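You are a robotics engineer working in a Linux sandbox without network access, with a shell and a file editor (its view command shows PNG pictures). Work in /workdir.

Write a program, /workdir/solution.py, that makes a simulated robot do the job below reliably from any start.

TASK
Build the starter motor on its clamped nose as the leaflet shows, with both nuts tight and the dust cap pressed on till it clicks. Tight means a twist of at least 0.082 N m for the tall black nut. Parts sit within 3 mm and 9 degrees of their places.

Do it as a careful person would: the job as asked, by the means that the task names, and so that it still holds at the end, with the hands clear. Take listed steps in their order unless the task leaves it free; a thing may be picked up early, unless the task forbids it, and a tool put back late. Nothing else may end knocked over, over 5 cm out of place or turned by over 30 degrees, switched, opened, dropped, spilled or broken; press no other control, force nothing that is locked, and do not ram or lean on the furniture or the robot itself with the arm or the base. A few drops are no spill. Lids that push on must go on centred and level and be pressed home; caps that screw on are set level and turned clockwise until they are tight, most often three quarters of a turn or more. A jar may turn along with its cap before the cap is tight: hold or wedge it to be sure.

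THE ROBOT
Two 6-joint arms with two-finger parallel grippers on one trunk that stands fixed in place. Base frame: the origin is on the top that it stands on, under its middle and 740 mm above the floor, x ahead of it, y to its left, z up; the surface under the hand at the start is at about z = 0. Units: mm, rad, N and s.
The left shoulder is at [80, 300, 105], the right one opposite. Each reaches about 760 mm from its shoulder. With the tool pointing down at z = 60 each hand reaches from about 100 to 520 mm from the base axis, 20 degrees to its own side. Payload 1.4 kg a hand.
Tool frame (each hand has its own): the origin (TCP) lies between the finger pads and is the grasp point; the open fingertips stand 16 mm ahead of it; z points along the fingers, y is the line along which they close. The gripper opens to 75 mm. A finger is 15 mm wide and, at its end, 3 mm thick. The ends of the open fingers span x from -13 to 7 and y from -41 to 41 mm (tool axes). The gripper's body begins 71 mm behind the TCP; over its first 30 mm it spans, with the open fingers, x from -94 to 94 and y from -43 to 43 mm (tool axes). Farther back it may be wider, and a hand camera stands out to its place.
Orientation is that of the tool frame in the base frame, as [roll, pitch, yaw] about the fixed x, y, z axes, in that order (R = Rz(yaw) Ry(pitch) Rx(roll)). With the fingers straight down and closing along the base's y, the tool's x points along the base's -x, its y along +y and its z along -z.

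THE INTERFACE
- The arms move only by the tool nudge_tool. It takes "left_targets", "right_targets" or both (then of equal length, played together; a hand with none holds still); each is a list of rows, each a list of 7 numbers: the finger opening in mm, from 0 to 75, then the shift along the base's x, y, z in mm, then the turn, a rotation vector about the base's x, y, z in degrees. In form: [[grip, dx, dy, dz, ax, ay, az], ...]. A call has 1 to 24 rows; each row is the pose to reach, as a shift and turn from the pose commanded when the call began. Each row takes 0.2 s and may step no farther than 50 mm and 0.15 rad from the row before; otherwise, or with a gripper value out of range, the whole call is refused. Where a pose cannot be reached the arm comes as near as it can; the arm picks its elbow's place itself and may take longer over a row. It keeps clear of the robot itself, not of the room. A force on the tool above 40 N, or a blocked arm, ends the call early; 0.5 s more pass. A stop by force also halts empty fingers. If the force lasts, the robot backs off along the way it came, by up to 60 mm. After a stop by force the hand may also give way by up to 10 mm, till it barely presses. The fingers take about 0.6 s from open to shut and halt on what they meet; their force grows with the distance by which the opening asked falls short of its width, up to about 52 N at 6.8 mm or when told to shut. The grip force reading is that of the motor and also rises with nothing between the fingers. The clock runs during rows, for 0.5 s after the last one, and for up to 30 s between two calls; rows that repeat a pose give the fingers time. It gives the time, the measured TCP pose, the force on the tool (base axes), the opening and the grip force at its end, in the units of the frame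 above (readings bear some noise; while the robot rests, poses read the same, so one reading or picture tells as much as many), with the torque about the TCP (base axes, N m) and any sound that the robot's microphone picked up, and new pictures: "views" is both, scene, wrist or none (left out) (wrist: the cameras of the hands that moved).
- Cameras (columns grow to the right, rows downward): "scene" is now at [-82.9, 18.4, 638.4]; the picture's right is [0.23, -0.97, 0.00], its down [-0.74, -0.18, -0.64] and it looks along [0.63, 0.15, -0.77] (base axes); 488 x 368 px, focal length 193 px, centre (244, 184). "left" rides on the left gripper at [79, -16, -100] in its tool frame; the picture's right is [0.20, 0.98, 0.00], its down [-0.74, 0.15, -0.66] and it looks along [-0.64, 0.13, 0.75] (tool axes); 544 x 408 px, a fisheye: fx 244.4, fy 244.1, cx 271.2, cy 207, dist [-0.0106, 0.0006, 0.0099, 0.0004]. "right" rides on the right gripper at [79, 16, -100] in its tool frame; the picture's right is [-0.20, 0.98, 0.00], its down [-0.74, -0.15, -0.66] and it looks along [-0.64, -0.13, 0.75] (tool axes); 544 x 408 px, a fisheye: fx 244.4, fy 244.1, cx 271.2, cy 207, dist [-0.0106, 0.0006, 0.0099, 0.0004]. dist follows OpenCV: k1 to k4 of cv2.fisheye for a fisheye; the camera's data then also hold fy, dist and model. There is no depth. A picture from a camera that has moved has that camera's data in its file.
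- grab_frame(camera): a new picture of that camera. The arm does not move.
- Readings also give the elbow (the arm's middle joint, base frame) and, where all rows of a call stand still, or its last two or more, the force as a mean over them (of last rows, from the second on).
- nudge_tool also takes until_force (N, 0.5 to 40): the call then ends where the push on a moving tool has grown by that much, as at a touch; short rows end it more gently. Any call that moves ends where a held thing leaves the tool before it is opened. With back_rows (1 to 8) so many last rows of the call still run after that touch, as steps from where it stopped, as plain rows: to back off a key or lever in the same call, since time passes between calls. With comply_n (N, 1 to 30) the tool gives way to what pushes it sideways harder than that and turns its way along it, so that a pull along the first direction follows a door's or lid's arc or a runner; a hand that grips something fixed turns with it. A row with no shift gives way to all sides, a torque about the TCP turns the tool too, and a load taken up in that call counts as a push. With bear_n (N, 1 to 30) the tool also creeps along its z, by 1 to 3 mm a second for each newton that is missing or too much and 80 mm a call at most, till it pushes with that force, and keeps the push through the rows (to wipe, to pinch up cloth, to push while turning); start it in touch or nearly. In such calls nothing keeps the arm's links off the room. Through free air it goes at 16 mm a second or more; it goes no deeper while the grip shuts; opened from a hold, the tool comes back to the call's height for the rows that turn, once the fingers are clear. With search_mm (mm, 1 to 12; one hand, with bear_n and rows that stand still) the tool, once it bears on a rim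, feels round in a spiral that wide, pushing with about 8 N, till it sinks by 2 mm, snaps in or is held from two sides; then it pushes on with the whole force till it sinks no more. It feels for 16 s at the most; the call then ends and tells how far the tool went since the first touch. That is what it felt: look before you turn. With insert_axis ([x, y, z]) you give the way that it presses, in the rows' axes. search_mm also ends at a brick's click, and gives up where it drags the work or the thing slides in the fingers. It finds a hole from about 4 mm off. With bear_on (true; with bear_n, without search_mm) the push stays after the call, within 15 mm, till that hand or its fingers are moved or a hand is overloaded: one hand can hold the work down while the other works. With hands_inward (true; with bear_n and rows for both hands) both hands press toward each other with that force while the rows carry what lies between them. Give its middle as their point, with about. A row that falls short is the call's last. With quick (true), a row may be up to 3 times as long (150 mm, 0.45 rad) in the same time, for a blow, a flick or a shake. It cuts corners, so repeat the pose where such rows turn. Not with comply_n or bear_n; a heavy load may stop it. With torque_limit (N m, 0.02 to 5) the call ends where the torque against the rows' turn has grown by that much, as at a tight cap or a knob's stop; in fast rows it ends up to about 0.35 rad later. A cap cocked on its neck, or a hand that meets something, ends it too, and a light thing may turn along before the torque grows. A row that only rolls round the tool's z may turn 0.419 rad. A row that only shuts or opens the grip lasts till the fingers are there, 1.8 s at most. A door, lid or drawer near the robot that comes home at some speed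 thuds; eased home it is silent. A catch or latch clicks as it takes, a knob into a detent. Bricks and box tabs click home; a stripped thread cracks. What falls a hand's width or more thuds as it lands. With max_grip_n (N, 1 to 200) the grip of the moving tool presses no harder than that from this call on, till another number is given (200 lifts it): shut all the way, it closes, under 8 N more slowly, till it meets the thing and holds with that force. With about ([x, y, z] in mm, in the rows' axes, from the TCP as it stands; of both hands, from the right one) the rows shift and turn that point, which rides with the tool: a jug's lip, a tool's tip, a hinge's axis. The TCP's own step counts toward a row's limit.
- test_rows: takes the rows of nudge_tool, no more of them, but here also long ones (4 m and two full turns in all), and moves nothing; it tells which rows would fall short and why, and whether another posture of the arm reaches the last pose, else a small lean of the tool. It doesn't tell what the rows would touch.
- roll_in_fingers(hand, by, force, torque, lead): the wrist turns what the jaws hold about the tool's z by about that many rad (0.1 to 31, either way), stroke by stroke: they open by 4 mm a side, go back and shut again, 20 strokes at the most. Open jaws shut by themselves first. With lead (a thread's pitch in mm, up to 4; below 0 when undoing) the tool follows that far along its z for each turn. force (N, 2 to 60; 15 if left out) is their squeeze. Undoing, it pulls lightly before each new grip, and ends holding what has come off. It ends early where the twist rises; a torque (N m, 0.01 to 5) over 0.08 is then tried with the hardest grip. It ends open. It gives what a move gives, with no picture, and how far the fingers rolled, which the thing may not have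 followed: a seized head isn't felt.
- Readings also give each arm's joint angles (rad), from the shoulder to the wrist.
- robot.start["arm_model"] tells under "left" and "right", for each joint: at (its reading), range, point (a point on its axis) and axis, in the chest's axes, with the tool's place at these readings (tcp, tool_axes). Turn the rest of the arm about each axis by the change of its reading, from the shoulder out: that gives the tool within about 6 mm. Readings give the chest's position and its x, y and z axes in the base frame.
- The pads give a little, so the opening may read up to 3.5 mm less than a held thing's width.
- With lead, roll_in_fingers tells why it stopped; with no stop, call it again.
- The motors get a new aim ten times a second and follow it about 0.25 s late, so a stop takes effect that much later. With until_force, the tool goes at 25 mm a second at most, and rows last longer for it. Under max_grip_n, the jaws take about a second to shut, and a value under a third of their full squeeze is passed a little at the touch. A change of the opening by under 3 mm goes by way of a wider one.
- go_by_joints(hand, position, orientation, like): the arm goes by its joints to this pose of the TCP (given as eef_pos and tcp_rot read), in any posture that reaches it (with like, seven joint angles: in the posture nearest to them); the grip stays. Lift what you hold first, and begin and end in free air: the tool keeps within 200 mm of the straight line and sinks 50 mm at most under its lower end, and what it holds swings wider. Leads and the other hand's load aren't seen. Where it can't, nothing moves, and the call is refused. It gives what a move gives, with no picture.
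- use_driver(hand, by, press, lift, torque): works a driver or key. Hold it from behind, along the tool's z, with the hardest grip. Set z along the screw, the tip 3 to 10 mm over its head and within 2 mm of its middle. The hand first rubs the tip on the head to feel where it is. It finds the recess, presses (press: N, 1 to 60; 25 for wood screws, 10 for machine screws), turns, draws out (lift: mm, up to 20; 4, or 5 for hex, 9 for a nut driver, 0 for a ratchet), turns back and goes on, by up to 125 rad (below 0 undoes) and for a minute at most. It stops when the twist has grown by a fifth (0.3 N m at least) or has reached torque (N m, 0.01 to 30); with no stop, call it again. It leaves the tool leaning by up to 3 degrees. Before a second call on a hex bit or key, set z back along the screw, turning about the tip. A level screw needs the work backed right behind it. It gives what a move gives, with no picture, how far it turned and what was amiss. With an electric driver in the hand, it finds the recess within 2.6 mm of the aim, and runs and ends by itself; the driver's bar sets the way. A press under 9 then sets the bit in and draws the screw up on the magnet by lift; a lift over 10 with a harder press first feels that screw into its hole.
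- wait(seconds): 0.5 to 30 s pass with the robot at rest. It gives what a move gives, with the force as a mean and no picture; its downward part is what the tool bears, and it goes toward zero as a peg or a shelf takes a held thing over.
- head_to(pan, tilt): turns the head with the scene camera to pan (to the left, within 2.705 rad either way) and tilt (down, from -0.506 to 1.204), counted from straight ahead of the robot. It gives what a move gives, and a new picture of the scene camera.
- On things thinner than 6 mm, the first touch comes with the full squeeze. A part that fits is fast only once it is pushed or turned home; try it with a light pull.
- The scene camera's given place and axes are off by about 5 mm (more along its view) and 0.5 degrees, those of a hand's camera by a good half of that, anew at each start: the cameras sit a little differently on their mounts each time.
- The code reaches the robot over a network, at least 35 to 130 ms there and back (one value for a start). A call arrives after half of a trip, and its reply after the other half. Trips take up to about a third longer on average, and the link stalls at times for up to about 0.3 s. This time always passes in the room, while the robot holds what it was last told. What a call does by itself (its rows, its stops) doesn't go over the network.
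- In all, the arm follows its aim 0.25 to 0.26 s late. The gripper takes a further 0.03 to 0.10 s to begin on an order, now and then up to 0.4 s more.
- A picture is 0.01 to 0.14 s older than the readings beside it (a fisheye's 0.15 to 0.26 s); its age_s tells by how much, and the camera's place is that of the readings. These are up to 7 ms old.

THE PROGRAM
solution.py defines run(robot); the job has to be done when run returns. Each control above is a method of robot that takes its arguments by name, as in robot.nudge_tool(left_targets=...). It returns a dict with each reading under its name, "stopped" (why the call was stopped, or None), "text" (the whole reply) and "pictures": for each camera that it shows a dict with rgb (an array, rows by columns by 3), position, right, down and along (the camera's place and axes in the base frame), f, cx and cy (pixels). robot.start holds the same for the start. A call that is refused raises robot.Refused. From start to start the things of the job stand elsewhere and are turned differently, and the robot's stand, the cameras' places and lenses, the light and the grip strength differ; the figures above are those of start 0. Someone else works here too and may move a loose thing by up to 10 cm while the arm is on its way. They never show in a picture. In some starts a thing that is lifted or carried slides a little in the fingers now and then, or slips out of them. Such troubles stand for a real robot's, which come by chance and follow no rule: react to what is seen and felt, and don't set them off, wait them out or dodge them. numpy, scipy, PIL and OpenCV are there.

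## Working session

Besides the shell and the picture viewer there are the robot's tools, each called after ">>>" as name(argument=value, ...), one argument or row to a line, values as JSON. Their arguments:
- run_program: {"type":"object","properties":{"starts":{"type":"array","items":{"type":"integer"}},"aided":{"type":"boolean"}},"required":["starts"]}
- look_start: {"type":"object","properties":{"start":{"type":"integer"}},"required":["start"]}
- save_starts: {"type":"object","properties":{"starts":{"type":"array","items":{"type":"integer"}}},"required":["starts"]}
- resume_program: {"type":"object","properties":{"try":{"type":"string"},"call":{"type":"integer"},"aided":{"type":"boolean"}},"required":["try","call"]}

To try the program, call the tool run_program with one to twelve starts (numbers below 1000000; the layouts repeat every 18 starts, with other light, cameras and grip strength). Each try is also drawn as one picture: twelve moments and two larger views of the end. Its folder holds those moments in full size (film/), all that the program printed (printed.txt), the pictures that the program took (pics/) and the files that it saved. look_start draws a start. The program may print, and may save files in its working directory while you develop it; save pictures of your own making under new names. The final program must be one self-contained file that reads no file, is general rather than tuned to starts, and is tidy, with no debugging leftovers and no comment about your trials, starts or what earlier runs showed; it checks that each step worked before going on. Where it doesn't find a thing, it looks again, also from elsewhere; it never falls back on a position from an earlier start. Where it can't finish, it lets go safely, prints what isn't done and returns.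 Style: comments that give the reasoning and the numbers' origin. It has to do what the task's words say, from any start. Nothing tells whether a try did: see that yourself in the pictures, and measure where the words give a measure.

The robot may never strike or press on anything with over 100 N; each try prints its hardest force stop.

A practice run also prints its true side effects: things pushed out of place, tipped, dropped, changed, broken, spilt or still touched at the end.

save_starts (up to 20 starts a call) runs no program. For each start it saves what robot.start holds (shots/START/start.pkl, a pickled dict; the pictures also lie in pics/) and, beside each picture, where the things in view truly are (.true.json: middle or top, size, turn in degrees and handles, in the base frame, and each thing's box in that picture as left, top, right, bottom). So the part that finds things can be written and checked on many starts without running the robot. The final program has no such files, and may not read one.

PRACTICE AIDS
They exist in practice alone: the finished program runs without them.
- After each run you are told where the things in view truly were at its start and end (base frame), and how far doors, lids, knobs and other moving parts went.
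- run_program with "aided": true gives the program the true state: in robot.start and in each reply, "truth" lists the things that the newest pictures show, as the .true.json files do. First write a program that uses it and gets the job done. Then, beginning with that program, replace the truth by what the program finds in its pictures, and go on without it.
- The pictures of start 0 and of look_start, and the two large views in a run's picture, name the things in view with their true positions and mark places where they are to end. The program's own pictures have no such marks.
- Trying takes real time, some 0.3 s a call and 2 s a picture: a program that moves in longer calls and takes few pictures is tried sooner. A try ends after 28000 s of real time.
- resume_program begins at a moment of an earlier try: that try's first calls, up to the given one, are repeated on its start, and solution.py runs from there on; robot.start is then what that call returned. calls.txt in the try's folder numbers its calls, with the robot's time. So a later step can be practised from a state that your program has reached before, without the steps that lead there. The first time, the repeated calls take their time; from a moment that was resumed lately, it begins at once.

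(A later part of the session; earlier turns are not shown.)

>>> run_program(
  starts=[291,293,295,299,301,304,307,312,315,320],
)

```text
start 291: the program ran to its end; ended at 1534 s after 1087 calls; force stops 0; side effects: none; picture: runs/057_start291/film.png
truly, at the start (base frame, mm): large black bearing middle [492.0, -8.0, 5.0], turned -117.0 degrees; green starter gasket middle [220.0, 289.0, 12.0], turned -110.0 degrees; starter armature middle [282.0, -57.0, 54.0], turned -28.0 degrees; black magnet can middle [194.0, 184.0, 25.0], turned 105.0 degrees; brown brush plate middle [396.0, 288.0, 5.0], turned -164.0 degrees; carbon brush middle [340.0, -281.0, 8.0], turned -113.0 degrees; carbon brush middle [281.0, -162.0, 8.0], turned 57.0 degrees; carbon brush middle [297.0, 110.0, 8.0], turned 111.0 degrees; red thrust washer middle [394.0, -89.0, 15.0], turned -123.0 degrees; alloy end cover middle [135.0, -51.0, 14.0], turned -51.0 degrees; small blue bearing middle [487.0, -92.0, 5.0], turned 79.0 degrees; steel stud washer middle [370.0, -127.0, 15.0], turned -123.0 degrees; steel stud washer middle [347.0, -164.0, 15.0], turned -123.0 degrees; tall black nut middle [500.0, 127.0, 6.0], turned 24.0 degrees; tall black nut middle [550.0, -218.0, 6.0], turned 106.0 degrees; orange dust cap middle [227.0, -158.0, 7.0], turned -86.0 degrees
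truly, at the end (base frame, mm): green starter gasket middle [348.0, 30.0, 51.0], turned 90.0 degrees; black magnet can middle [348.0, 31.0, 77.0], turned 89.0 degrees; brown brush plate middle [348.0, 29.0, 106.0], turned 90.0 degrees; alloy end cover middle [348.0, 30.0, 118.0], turned -90.0 degrees; steel stud washer middle [347.0, -6.0, 129.0], turned -120.0 degrees; steel stud washer middle [347.0, 66.0, 129.0], turned -125.0 degrees; tall black nut middle [348.0, 66.0, 135.0], turned -67.0 degrees; tall black nut middle [348.0, -6.0, 135.0], turned 27.0 degrees; orange dust cap middle [348.0, 30.0, 135.0], turned -57.0 degrees; copper lighting coil middle [263.0, -360.0, 15.0], turned 174.0 degrees; green charging coil middle [263.0, -430.0, 15.0], turned -177.0 degrees; gasket rest middle [220.0, 289.0, 6.0], turned -110.0 degrees; copper lighting coil middle [323.0, -395.0, 15.0], turned 177.0 degrees; green charging coil middle [323.0, -465.0, 15.0], turned -173.0 degrees; cream source coil middle [264.0, -500.0, 18.0], turned -176.0 degrees; armature holder middle [378.0, 185.0, 16.0], turned -90.0 degrees
Trying again: the large black bearing isn't where it was
Trying again: no hand can bring the large black bearing to its place
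The motor is built.

start 293: the program ran to its end; ended at 1384 s after 1050 calls; force stops 0; side effects: none; picture: runs/057_start293/film.png
truly, at the start (base frame, mm): large black bearing middle [368.0, 293.0, 5.0], turned 115.0 degrees; green starter gasket middle [246.0, 288.0, 12.0], turned -93.0 degrees; starter armature middle [314.0, -25.0, 60.0], turned -164.0 degrees; black magnet can middle [478.0, -51.0, 25.0], turned -175.0 degrees; brown brush plate middle [145.0, 0.0, 5.0], turned -52.0 degrees; carbon brush middle [403.0, -94.0, 8.0], turned -135.0 degrees; red thrust washer middle [253.0, -100.0, 15.0], turned -75.0 degrees; alloy end cover middle [435.0, -174.0, 14.0], turned 151.0 degrees; small blue bearing middle [464.0, 55.0, 5.0], turned -95.0 degrees; steel stud washer middle [265.0, -143.0, 15.0], turned -75.0 degrees; steel stud washer middle [276.0, -185.0, 15.0], turned -75.0 degrees; tall black nut middle [472.0, -272.0, 6.0], turned -59.0 degrees; tall black nut middle [437.0, 130.0, 6.0], turned 51.0 degrees; orange dust cap middle [170.0, -186.0, 7.0], turned 171.0 degrees; armature holder middle [378.0, 185.0, 16.0], turned -90.0 degrees; copper lighting coil middle [323.0, -395.0, 15.0], turned 177.0 degrees
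truly, at the end (base frame, mm): green starter gasket middle [348.0, 29.0, 51.0], turned -90.0 degrees; black magnet can middle [349.0, 31.0, 77.0], turned -117.0 degrees; brown brush plate middle [348.0, 30.0, 106.0], turned -90.0 degrees; alloy end cover middle [348.0, 30.0, 118.0], turned -90.0 degrees; steel stud washer middle [349.0, 66.0, 129.0], turned -49.0 degrees; steel stud washer middle [349.0, -6.0, 129.0], turned -49.0 degrees; tall black nut middle [348.0, -6.0, 135.0], turned -117.0 degrees; tall black nut middle [348.0, 66.0, 135.0], turned 20.0 degrees; orange dust cap middle [348.0, 30.0, 135.0], turned 170.0 degrees; copper lighting coil middle [263.0, -360.0, 15.0], turned 174.0 degrees; green charging coil middle [263.0, -430.0, 15.0], turned -177.0 degrees; copper lighting coil middle [323.0, -395.0, 15.0], turned 177.0 degrees; gasket rest middle [246.0, 288.0, 6.0], turned -93.0 degrees; green charging coil middle [323.0, -465.0, 15.0], turned -173.0 degrees; cream source coil middle [264.0, -500.0, 18.0], turned -176.0 degrees; pegged washer holder middle [265.0, -143.0, 9.0], turned -75.0 degrees
The motor is built.

start 295: the program ran to its end; ended at 1513 s after 1058 calls; force stops 0; side effects: none; picture: runs/057_start295/film.png
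truly, at the start (base frame, mm): large black bearing middle [240.0, 158.0, 5.0], turned -173.0 degrees; green starter gasket middle [248.0, 273.0, 12.0], turned -89.0 degrees; starter armature middle [480.0, 83.0, 54.0], turned 150.0 degrees; black magnet can middle [444.0, 292.0, 25.0], turned -163.0 degrees; brown brush plate middle [478.0, 191.0, 5.0], turned -79.0 degrees; carbon brush middle [420.0, -195.0, 8.0], turned 133.0 degrees; carbon brush middle [596.0, -242.0, 8.0], turned 106.0 degrees; carbon brush middle [410.0, 13.0, 8.0], turned 166.0 degrees; carbon brush middle [264.0, 102.0, 8.0], turned 81.0 degrees; red thrust washer middle [258.0, -144.0, 15.0], turned -85.0 degrees; alloy end cover middle [424.0, -121.0, 14.0], turned -88.0 degrees; small blue bearing middle [622.0, -194.0, 5.0], turned -13.0 degrees; steel stud washer middle [262.0, -188.0, 15.0], turned -85.0 degrees; steel stud washer middle [266.0, -231.0, 15.0], turned -85.0 degrees; tall black nut middle [478.0, -78.0, 6.0], turned -31.0 degrees; tall black nut middle [447.0, 4.0, 6.0], turned 148.0 degrees
truly, at the end (base frame, mm): green starter gasket middle [348.0, 30.0, 51.0], turned -90.0 degrees; black magnet can middle [348.0, 29.0, 77.0], turned 124.0 degrees; brown brush plate middle [348.0, 30.0, 106.0], turned -90.0 degrees; alloy end cover middle [348.0, 30.0, 118.0], turned -90.0 degrees; steel stud washer middle [347.0, -6.0, 129.0], turned -69.0 degrees; steel stud washer middle [347.0, 66.0, 129.0], turned -99.0 degrees; tall black nut middle [348.0, 66.0, 135.0], turned -68.0 degrees; tall black nut middle [348.0, -6.0, 135.0], turned 86.0 degrees; orange dust cap middle [348.0, 30.0, 135.0], turned 127.0 degrees; copper lighting coil middle [263.0, -360.0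, 15.0], turned 174.0 degrees; green charging coil middle [263.0, -430.0, 15.0], turned -177.0 degrees; gasket rest middle [248.0, 273.0, 6.0], turned -89.0 degrees; copper lighting coil middle [323.0, -395.0, 15.0], turned 177.0 degrees; cream source coil middle [264.0, -500.0, 18.0], turned -176.0 degrees; green charging coil middle [323.0, -465.0, 15.0], turned -173.0 degrees; pegged washer holder middle [263.0, -187.0, 9.0], turned -85.0 degrees
The motor is built.

start 299: the program ran to its end; ended at 1540 s after 1108 calls; force stops 0; side effects: none; picture: runs/057_start299/film.png
truly, at the start (base frame, mm): large black bearing middle [139.0, 169.0, 5.0], turned 48.0 degrees; green starter gasket middle [281.0, 284.0, 12.0], turned -69.0 degrees; starter armature middle [186.0, -13.0, 54.0], turned 102.0 degrees; black magnet can middle [461.0, 163.0, 25.0], turned 106.0 degrees; brown brush plate middle [252.0, 124.0, 5.0], turned -177.0 degrees; carbon brush middle [350.0, 268.0, 8.0], turned 21.0 degrees; carbon brush middle [238.0, -308.0, 8.0], turned -79.0 degrees; carbon brush middle [471.0, -218.0, 8.0], turned 47.0 degrees; red thrust washer middle [324.0, -108.0, 15.0], turned -93.0 degrees; alloy end cover middle [198.0, -147.0, 14.0], turned -24.0 degrees; small blue bearing middle [392.0, -183.0, 5.0], turned 87.0 degrees; steel stud washer middle [322.0, -152.0, 15.0], turned -93.0 degrees; steel stud washer middle [319.0, -196.0, 15.0], turned -93.0 degrees; tall black nut middle [407.0, -228.0, 6.0], turned -32.0 degrees; tall black nut middle [612.0, -248.0, 6.0], turned -166.0 degrees; orange dust cap middle [366.0, -315.0, 7.0], turned -91.0 degrees
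truly, at the end (base frame, mm): green starter gasket middle [348.0, 30.0, 51.0], turned -89.0 degrees; starter armature middle [348.0, 30.0, 86.0], turned 115.0 degrees; black magnet can middle [348.0, 30.0, 77.0], turned 55.0 degrees; brown brush plate middle [348.0, 30.0, 106.0], turned 90.0 degrees; alloy end cover middle [348.0, 30.0, 118.0], turned -90.0 degrees; small blue bearing middle [348.0, 30.0, 132.0], turned 120.0 degrees; steel stud washer middle [347.0, -6.0, 129.0], turned -124.0 degrees; steel stud washer middle [347.0, 66.0, 129.0], turned -65.0 degrees; tall black nut middle [348.0, -6.0, 135.0], turned -26.0 degrees; tall black nut middle [348.0, 66.0, 135.0], turned 107.0 degrees; orange dust cap middle [348.0, 30.0, 135.0], turned -47.0 degrees; copper lighting coil middle [263.0, -360.0, 15.0], turned 174.0 degrees; green charging coil middle [263.0, -430.0, 15.0], turned -177.0 degrees; copper lighting coil middle [323.0, -395.0, 15.0], turned 177.0 degrees; gasket rest middle [281.0, 284.0, 6.0], turned -69.0 degrees; cream source coil middle [264.0, -500.0, 18.0], turned -176.0 degrees
Trying again: the black magnet can isn't where it was
The motor is built.

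start 301: the program ran to its end; ended at 1524 s after 1218 calls; force stops 0; side effects: none; picture: runs/057_start301/film.png
truly, at the start (base frame, mm): large black bearing middle [249.0, 48.0, 5.0], turned 40.0 degrees; green starter gasket middle [272.0, 253.0, 12.0], turned -111.0 degrees; starter armature middle [402.0, 305.0, 54.0], turned 18.0 degrees; black magnet can middle [531.0, 361.0, 25.0], turned 134.0 degrees; brown brush plate middle [457.0, 17.0, 5.0], turned 96.0 degrees; carbon brush middle [313.0, 137.0, 8.0], turned -163.0 degrees; carbon brush middle [384.0, -311.0, 8.0], turned -55.0 degrees; carbon brush middle [292.0, -55.0, 8.0], turned -151.0 degrees; carbon brush middle [332.0, -120.0, 8.0], turned -149.0 degrees; alloy end cover middle [436.0, -103.0, 14.0], turned -76.0 degrees; small blue bearing middle [175.0, -324.0, 5.0], turned 112.0 degrees; tall black nut middle [334.0, -233.0, 6.0], turned 92.0 degrees; orange dust cap middle [397.0, -193.0, 7.0], turned 122.0 degrees; armature holder middle [378.0, 185.0, 16.0], turned -90.0 degrees; copper lighting coil middle [323.0, -395.0, 15.0], turned 177.0 degrees; five-pole core middle [435.0, -426.0, 6.0], turned -76.0 degrees
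truly, at the end (base frame, mm): green starter gasket middle [348.0, 31.0, 51.0], turned 90.0 degrees; starter armature middle [348.0, 30.0, 86.0], turned -57.0 degrees; black magnet can middle [348.0, 30.0, 77.0], turned 74.0 degrees; brown brush plate middle [348.0, 30.0, 106.0], turned 90.0 degrees; alloy end cover middle [349.0, 30.0, 118.0], turned -90.0 degrees; small blue bearing middle [348.0, 30.0, 132.0], turned -128.0 degrees; steel stud washer middle [349.0, 66.0, 129.0], turned -33.0 degrees; steel stud washer middle [349.0, -6.0, 129.0], turned -121.0 degrees; tall black nut middle [348.0, -6.0, 135.0], turned 56.0 degrees; tall black nut middle [348.0, 66.0, 135.0], turned 26.0 degrees; orange dust cap middle [349.0, 30.0, 135.0], turned 152.0 degrees; copper lighting coil middle [263.0, -360.0, 15.0], turned 174.0 degrees; green charging coil middle [263.0, -430.0, 15.0], turned -177.0 degrees; copper lighting coil middle [323.0, -395.0, 15.0], turned 177.0 degrees; gasket rest middle [272.0, 253.0, 6.0], turned -111.0 degrees; green charging coil middle [323.0, -465.0, 15.0], turned -173.0 degrees
Trying again: stopped in row 9 (right hand): the held thing left the tool
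Trying again: the steel stud washer has shifted in the fingers
The motor is built.

start 304: the program ran to its end; ended at 1473 s after 1064 calls; force stops 0; side effects: none; picture: runs/057_start304/film.png
truly, at the start (base frame, mm): large black bearing middle [330.0, -96.0, 5.0], turned -161.0 degrees; green starter gasket middle [262.0, 256.0, 12.0], turned -98.0 degrees; starter armature middle [484.0, 198.0, 54.0], turned 131.0 degrees; black magnet can middle [268.0, 136.0, 25.0], turned -82.0 degrees; brown brush plate middle [372.0, 303.0, 5.0], turned -25.0 degrees; carbon brush middle [266.0, 36.0, 8.0], turned 156.0 degrees; carbon brush middle [483.0, -17.0, 8.0], turned 9.0 degrees; carbon brush middle [359.0, -187.0, 8.0], turned -175.0 degrees; alloy end cover middle [496.0, -257.0, 14.0], turned -144.0 degrees; small blue bearing middle [432.0, -47.0, 5.0], turned 110.0 degrees; tall black nut middle [377.0, 120.0, 6.0], turned -15.0 degrees; orange dust cap middle [318.0, -151.0, 7.0], turned -77.0 degrees; armature holder middle [378.0, 185.0, 16.0], turned -90.0 degrees; copper lighting coil middle [323.0, -395.0, 15.0], turned 177.0 degrees; five-pole core middle [435.0, -426.0, 6.0], turned -76.0 degrees; copper lighting coil middle [263.0, -360.0, 15.0], turned 174.0 degrees
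truly, at the end (base frame, mm): green starter gasket middle [348.0, 30.0, 51.0], turned -90.0 degrees; starter armature middle [348.0, 30.0, 86.0], turned 56.0 degrees; black magnet can middle [348.0, 30.0, 77.0], turned -67.0 degrees; brown brush plate middle [348.0, 30.0, 106.0], turned -90.0 degrees; alloy end cover middle [349.0, 30.0, 118.0], turned -90.0 degrees; small blue bearing middle [348.0, 30.0, 132.0], turned 137.0 degrees; steel stud washer middle [349.0, 66.0, 129.0], turned -50.0 degrees; steel stud washer middle [349.0, -6.0, 129.0], turned -35.0 degrees; tall black nut middle [348.0, -6.0, 135.0], turned -68.0 degrees; tall black nut middle [348.0, 66.0, 135.0], turned 138.0 degrees; orange dust cap middle [349.0, 30.0, 135.0], turned -63.0 degrees; copper lighting coil middle [263.0, -360.0, 15.0], turned 174.0 degrees; green charging coil middle [263.0, -430.0, 15.0], turned -177.0 degrees; copper lighting coil middle [323.0, -395.0, 15.0], turned 177.0 degrees; gasket rest middle [262.0, 256.0, 6.0], turned -98.0 degrees; green charging coil middle [323.0, -465.0, 15.0], turned -173.0 degrees
Trying again: the carbon brush isn't where it was
Trying again: the small blue bearing isn't home
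The motor is built.

start 307: the program ran to its end; ended at 1369 s after 984 calls; force stops 0; side effects: none; picture: runs/057_start307/film.png
truly, at the start (base frame, mm): large black bearing middle [125.0, -66.0, 5.0], turned -37.0 degrees; green starter gasket middle [171.0, 252.0, 12.0], turned -88.0 degrees; starter armature middle [347.0, 213.0, 54.0], turned 93.0 degrees; black magnet can middle [416.0, 293.0, 25.0], turned -90.0 degrees; brown brush plate middle [159.0, 124.0, 5.0], turned 100.0 degrees; carbon brush middle [364.0, 123.0, 8.0], turned 154.0 degrees; carbon brush middle [366.0, -242.0, 8.0], turned -29.0 degrees; red thrust washer middle [274.0, -111.0, 15.0], turned -104.0 degrees; alloy end cover middle [372.0, -124.0, 14.0], turned -67.0 degrees; small blue bearing middle [366.0, -284.0, 5.0], turned 37.0 degrees; steel stud washer middle [263.0, -153.0, 15.0], turned -104.0 degrees; steel stud washer middle [253.0, -196.0, 15.0], turned -104.0 degrees; tall black nut middle [337.0, 33.0, 6.0], turned 157.0 degrees; tall black nut middle [528.0, -243.0, 6.0], turned 148.0 degrees; orange dust cap middle [94.0, -141.0, 7.0], turned 137.0 degrees; five-pole core middle [335.0, -426.0, 6.0], turned -76.0 degrees
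truly, at the end (base frame, mm): green starter gasket middle [248.0, 30.0, 51.0], turned -91.0 degrees; black magnet can middle [249.0, 30.0, 77.0], turned -122.0 degrees; brown brush plate middle [248.0, 30.0, 106.0], turned 90.0 degrees; alloy end cover middle [249.0, 30.0, 118.0], turned -90.0 degrees; steel stud washer middle [249.0, -6.0, 129.0], turned -121.0 degrees; steel stud washer middle [249.0, 66.0, 129.0], turned -123.0 degrees; tall black nut middle [248.0, -6.0, 135.0], turned 57.0 degrees; tall black nut middle [248.0, 66.0, 135.0], turned -150.0 degrees; orange dust cap middle [249.0, 30.0, 135.0], turned 166.0 degrees; copper lighting coil middle [223.0, -395.0, 15.0], turned 177.0 degrees; copper lighting coil middle [163.0, -360.0, 15.0], turned 174.0 degrees; green charging coil middle [163.0, -430.0, 15.0], turned -177.0 degrees; green charging coil middle [223.0, -465.0, 15.0], turned -173.0 degrees; gasket rest middle [171.0, 252.0, 6.0], turned -88.0 degrees; five-pole core middle [335.0, -426.0, 6.0], turned -76.0 degrees; cream source coil middle [164.0, -500.0, 18.0], turned -176.0 degrees
Trying again: the fingers missed the green starter gasket
The motor is built.

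start 312: the program ran to its end; ended at 1471 s after 1147 calls; force stops 0; side effects: none; picture: runs/057_start312/film.png
truly, at the start (base frame, mm): large black bearing middle [433.0, -30.0, 5.0], turned 128.0 degrees; green starter gasket middle [310.0, 299.0, 12.0], turned -89.0 degrees; starter armature middle [265.0, 22.0, 54.0], turned 137.0 degrees; black magnet can middle [508.0, 319.0, 25.0], turned -65.0 degrees; brown brush plate middle [107.0, 148.0, 5.0], turned 35.0 degrees; carbon brush middle [415.0, -239.0, 8.0], turned 141.0 degrees; carbon brush middle [492.0, 74.0, 8.0], turned 64.0 degrees; carbon brush middle [360.0, 110.0, 8.0], turned 8.0 degrees; carbon brush middle [319.0, -270.0, 8.0], turned 104.0 degrees; red thrust washer middle [281.0, -102.0, 15.0], turned -117.0 degrees; alloy end cover middle [433.0, -144.0, 14.0], turned -150.0 degrees; small blue bearing middle [498.0, -315.0, 5.0], turned -30.0 degrees; steel stud washer middle [260.0, -141.0, 15.0], turned -117.0 degrees; steel stud washer middle [240.0, -180.0, 15.0], turned -117.0 degrees; tall black nut middle [431.0, 97.0, 6.0], turned 149.0 degrees; tall black nut middle [326.0, 120.0, 6.0], turned 128.0 degrees
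truly, at the end (base frame, mm): green starter gasket middle [348.0, 30.0, 51.0], turned -90.0 degrees; starter armature middle [348.0, 30.0, 86.0], turned 149.0 degrees; black magnet can middle [348.0, 31.0, 77.0], turned -127.0 degrees; brown brush plate middle [348.0, 30.0, 106.0], turned -90.0 degrees; alloy end cover middle [349.0, 30.0, 118.0], turned -90.0 degrees; small blue bearing middle [348.0, 30.0, 132.0], turned 14.0 degrees; steel stud washer middle [349.0, 66.0, 129.0], turned -48.0 degrees; steel stud washer middle [349.0, -6.0, 129.0], turned -135.0 degrees; tall black nut middle [348.0, 66.0, 135.0], turned 139.0 degrees; tall black nut middle [348.0, -6.0, 135.0], turned 111.0 degrees; orange dust cap middle [349.0, 30.0, 135.0], turned 132.0 degrees; copper lighting coil middle [263.0, -360.0, 15.0], turned 174.0 degrees; green charging coil middle [263.0, -430.0, 15.0], turned -177.0 degrees; copper lighting coil middle [323.0, -395.0, 15.0], turned 177.0 degrees; gasket rest middle [310.0, 299.0, 6.0], turned -89.0 degrees; green charging coil middle [323.0, -465.0, 15.0], turned -173.0 degrees
Trying again: the fingers missed the brown brush plate
The motor is built.

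start 315: the program ran to its end; ended at 1462 s after 1133 calls; force stops 0; side effects: none; picture: runs/057_start315/film.png
truly, at the start (base frame, mm): large black bearing middle [255.0, 177.0, 5.0], turned 150.0 degrees; green starter gasket middle [158.0, 158.0, 12.0], turned -103.0 degrees; starter armature middle [408.0, 39.0, 19.0], turned -49.0 degrees; black magnet can middle [555.0, 316.0, 25.0], turned 161.0 degrees; brown brush plate middle [495.0, -6.0, 5.0], turned -114.0 degrees; carbon brush middle [305.0, -190.0, 8.0], turned 153.0 degrees; carbon brush middle [373.0, -101.0, 8.0], turned 40.0 degrees; carbon brush middle [501.0, -183.0, 8.0], turned -16.0 degrees; carbon brush middle [256.0, -74.0, 8.0], turned 139.0 degrees; red thrust washer middle [412.0, -155.0, 15.0], turned -87.0 degrees; alloy end cover middle [149.0, 24.0, 14.0], turned -128.0 degrees; small blue bearing middle [498.0, -270.0, 5.0], turned 142.0 degrees; steel stud washer middle [414.0, -199.0, 15.0], turned -87.0 degrees; steel stud washer middle [417.0, -243.0, 15.0], turned -87.0 degrees; tall black nut middle [303.0, -116.0, 6.0], turned -72.0 degrees; tall black nut middle [307.0, -255.0, 6.0], turned 69.0 degrees
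truly, at the end (base frame, mm): green starter gasket middle [348.0, 29.0, 51.0], turned -90.0 degrees; starter armature middle [348.0, 30.0, 86.0], turned -73.0 degrees; black magnet can middle [348.0, 30.0, 77.0], turned 102.0 degrees; brown brush plate middle [348.0, 30.0, 106.0], turned -90.0 degrees; alloy end cover middle [349.0, 30.0, 118.0], turned -90.0 degrees; small blue bearing middle [348.0, 30.0, 132.0], turned -176.0 degrees; steel stud washer middle [349.0, 66.0, 129.0], turned -54.0 degrees; steel stud washer middle [349.0, -6.0, 129.0], turned -103.0 degrees; tall black nut middle [348.0, 66.0, 135.0], turned -117.0 degrees; tall black nut middle [348.0, -6.0, 135.0], turned -12.0 degrees; orange dust cap middle [349.0, 30.0, 135.0], turned 112.0 degrees; copper lighting coil middle [263.0, -360.0, 15.0], turned 174.0 degrees; green charging coil middle [263.0, -430.0, 15.0], turned -177.0 degrees; copper lighting coil middle [323.0, -395.0, 15.0], turned 177.0 degrees; green charging coil middle [323.0, -465.0, 15.0], turned -173.0 degrees; cream source coil middle [264.0, -500.0, 18.0], turned -176.0 degrees
The motor is built.

start 320: the program ran to its end; ended at 1565 s after 1308 calls; force stops 0; side effects: none; picture: runs/057_start320/film.png
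truly, at the start (base frame, mm): large black bearing middle [425.0, 105.0, 5.0], turned 134.0 degrees; green starter gasket middle [181.0, 295.0, 12.0], turned -97.0 degrees; starter armature middle [384.0, 13.0, 54.0], turned 1.0 degrees; black magnet can middle [414.0, 260.0, 25.0], turned -164.0 degrees; brown brush plate middle [506.0, 347.0, 5.0], turned 91.0 degrees; carbon brush middle [359.0, 166.0, 8.0], turned 20.0 degrees; carbon brush middle [345.0, -48.0, 8.0], turned -117.0 degrees; carbon brush middle [415.0, -185.0, 8.0], turned -178.0 degrees; red thrust washer middle [300.0, -76.0, 15.0], turned -97.0 degrees; alloy end cover middle [422.0, -114.0, 14.0], turned -174.0 degrees; small blue bearing middle [184.0, -5.0, 5.0], turned -7.0 degrees; steel stud washer middle [294.0, -119.0, 15.0], turned -97.0 degrees; steel stud washer middle [289.0, -163.0, 15.0], turned -97.0 degrees; tall black nut middle [380.0, -179.0, 6.0], turned -172.0 degrees; orange dust cap middle [496.0, -256.0, 7.0], turned -164.0 degrees; five-pole core middle [385.0, -376.0, 6.0], turned -76.0 degrees
truly, at the end (base frame, mm): green starter gasket middle [299.0, 80.0, 51.0], turned -90.0 degrees; starter armature middle [298.0, 80.0, 86.0], turned 1.0 degrees; black magnet can middle [299.0, 80.0, 77.0], turned 149.0 degrees; brown brush plate middle [298.0, 80.0, 106.0], turned 90.0 degrees; alloy end cover middle [299.0, 80.0, 118.0], turned -90.0 degrees; small blue bearing middle [298.0, 80.0, 132.0], turned 3.0 degrees; steel stud washer middle [299.0, 44.0, 129.0], turned -125.0 degrees; steel stud washer middle [299.0, 116.0, 129.0], turned -57.0 degrees; tall black nut middle [298.0, 116.0, 135.0], turned -90.0 degrees; tall black nut middle [298.0, 44.0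, 135.0], turned 108.0 degrees; orange dust cap middle [299.0, 80.0, 135.0], turned -107.0 degrees; copper lighting coil middle [213.0, -310.0, 15.0], turned 174.0 degrees; green charging coil middle [213.0, -380.0, 15.0], turned -177.0 degrees; copper lighting coil middle [273.0, -345.0, 15.0], turned 177.0 degrees; green charging coil middle [273.0, -415.0, 15.0], turned -173.0 degrees; gasket rest middle [181.0, 295.0, 6.0], turned -97.0 degrees
Trying again: the left arm finds no way
Trying again: the fingers missed the green starter gasket
Trying again: the starter armature has left the fingers
Trying again: stopped in row 1 (right hand): the held thing left the tool
The motor is built.
```

```bash
cd /workdir; cmp solution.py tmp/final_A.py && echo same; python -c "import ast;ast.parse(open('solution.py').read());print('ok')"; wc -l solution.py; cd dev; rm -f ../tmp/a.png; python t31.py 057; ls -la ../tmp/a.png; cat t31.py
```

```text
same
ok
2284 solution.py
-rw-r--r-- 1 agent agent 1160753 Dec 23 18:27 ../tmp/a.png
import sys,glob,json,cv2,numpy as np,os
NOSE={1:(248,30),2:(348,130),12:(348,130),8:(348,330),14:(298,80),17:(298,30)}
rows=[]
for d in sorted(glob.glob(f'/workdir/runs/{sys.argv[1]}*')):
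    k=int(d.split('start')[1]); c=NOSE.get(k%18,(348,30)); best={}
    fs=sorted(glob.glob(d+'/pics/*t.json'),key=lambda f:int(os.path.basename(f).split('_')[0]))
    for f in fs[30:]:
        j=json.load(open(f)); R=np.array([j['right'],j['down'],j['along']])
        def at(z):
            p=R@(np.array([*c,z])-j['position']); th=np.arctan2(np.hypot(*p[:2]),p[2]); return p[:2]/np.hypot(*p[:2])*th*244+(271,207),np.linalg.norm(p)
        u,D=at(125)
        if D>190 or not(120<u[0]<420 and 60<u[1]<340): continue
        im=cv2.imread(f[:-4]+'png'); h=int(42*244/D); cr=cv2.resize(cv2.getRectSubPix(im,(2*h,2*h),tuple(u)),(200,200),interpolation=cv2.INTER_CUBIC)
        b,g,r=[np.log(cr[50:150,50:150,i]+4.) for i in range(3)]
        red=((r-g>.55)&(g-b<.02)&(r>4.5)).sum(); blue=((b-r>.45)&(b-g>.3)&(b>4.5)).sum()
        if red>250: best.setdefault('red',[]).append(cr)
        if blue>60: best.setdefault('blue',[]).append(cr)
    o=[best[n][i].copy() if n in best else np.zeros((200,200,3),np.uint8) for n,i in (('red',-1),('blue',len(best.get('blue',[]))//2))]
    cv2.putText(o[0],str(k),(2,14),0,.5,(0,255,255),1); rows.append(np.hstack(o))
rows+=[0*rows[0]]*(-len(rows)%3)
cv2.imwrite('/workdir/tmp/a.png',np.vstack([np.hstack(rows[i:i+3]) for i in range(0,len(rows),3)]))
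```

View /workdir/tmp/a.png

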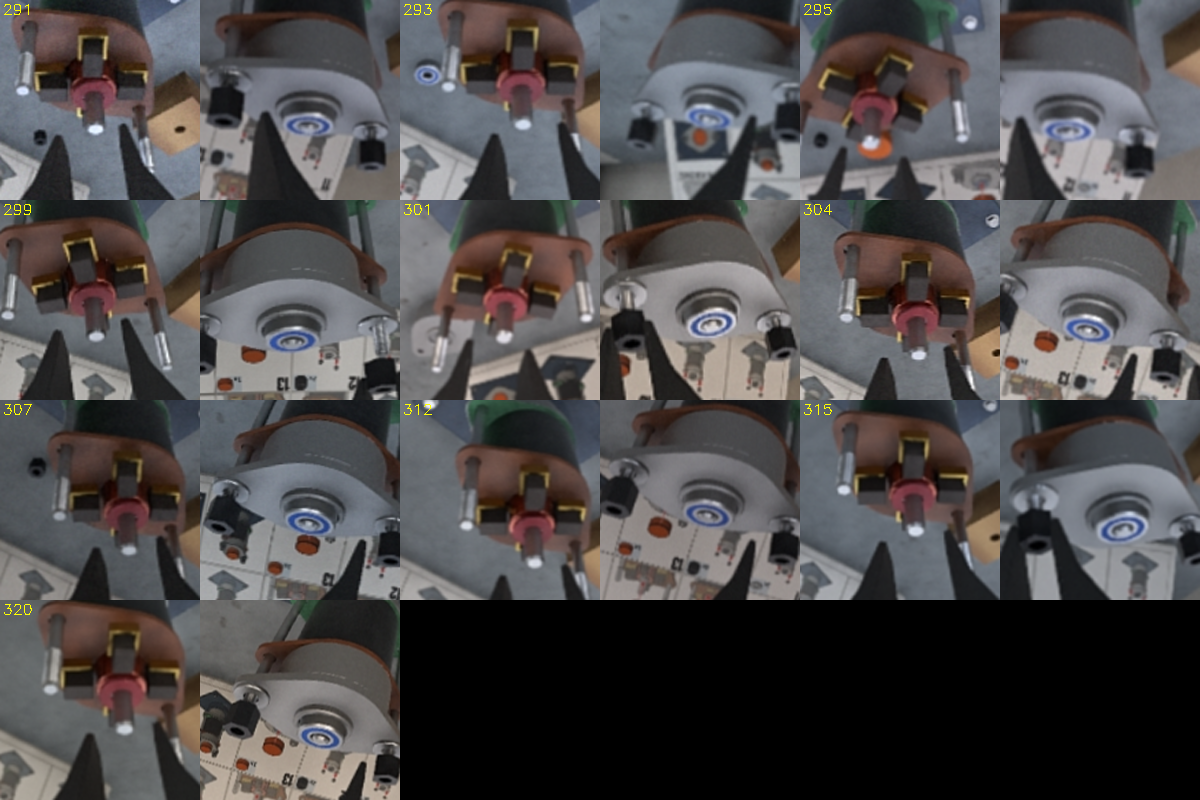

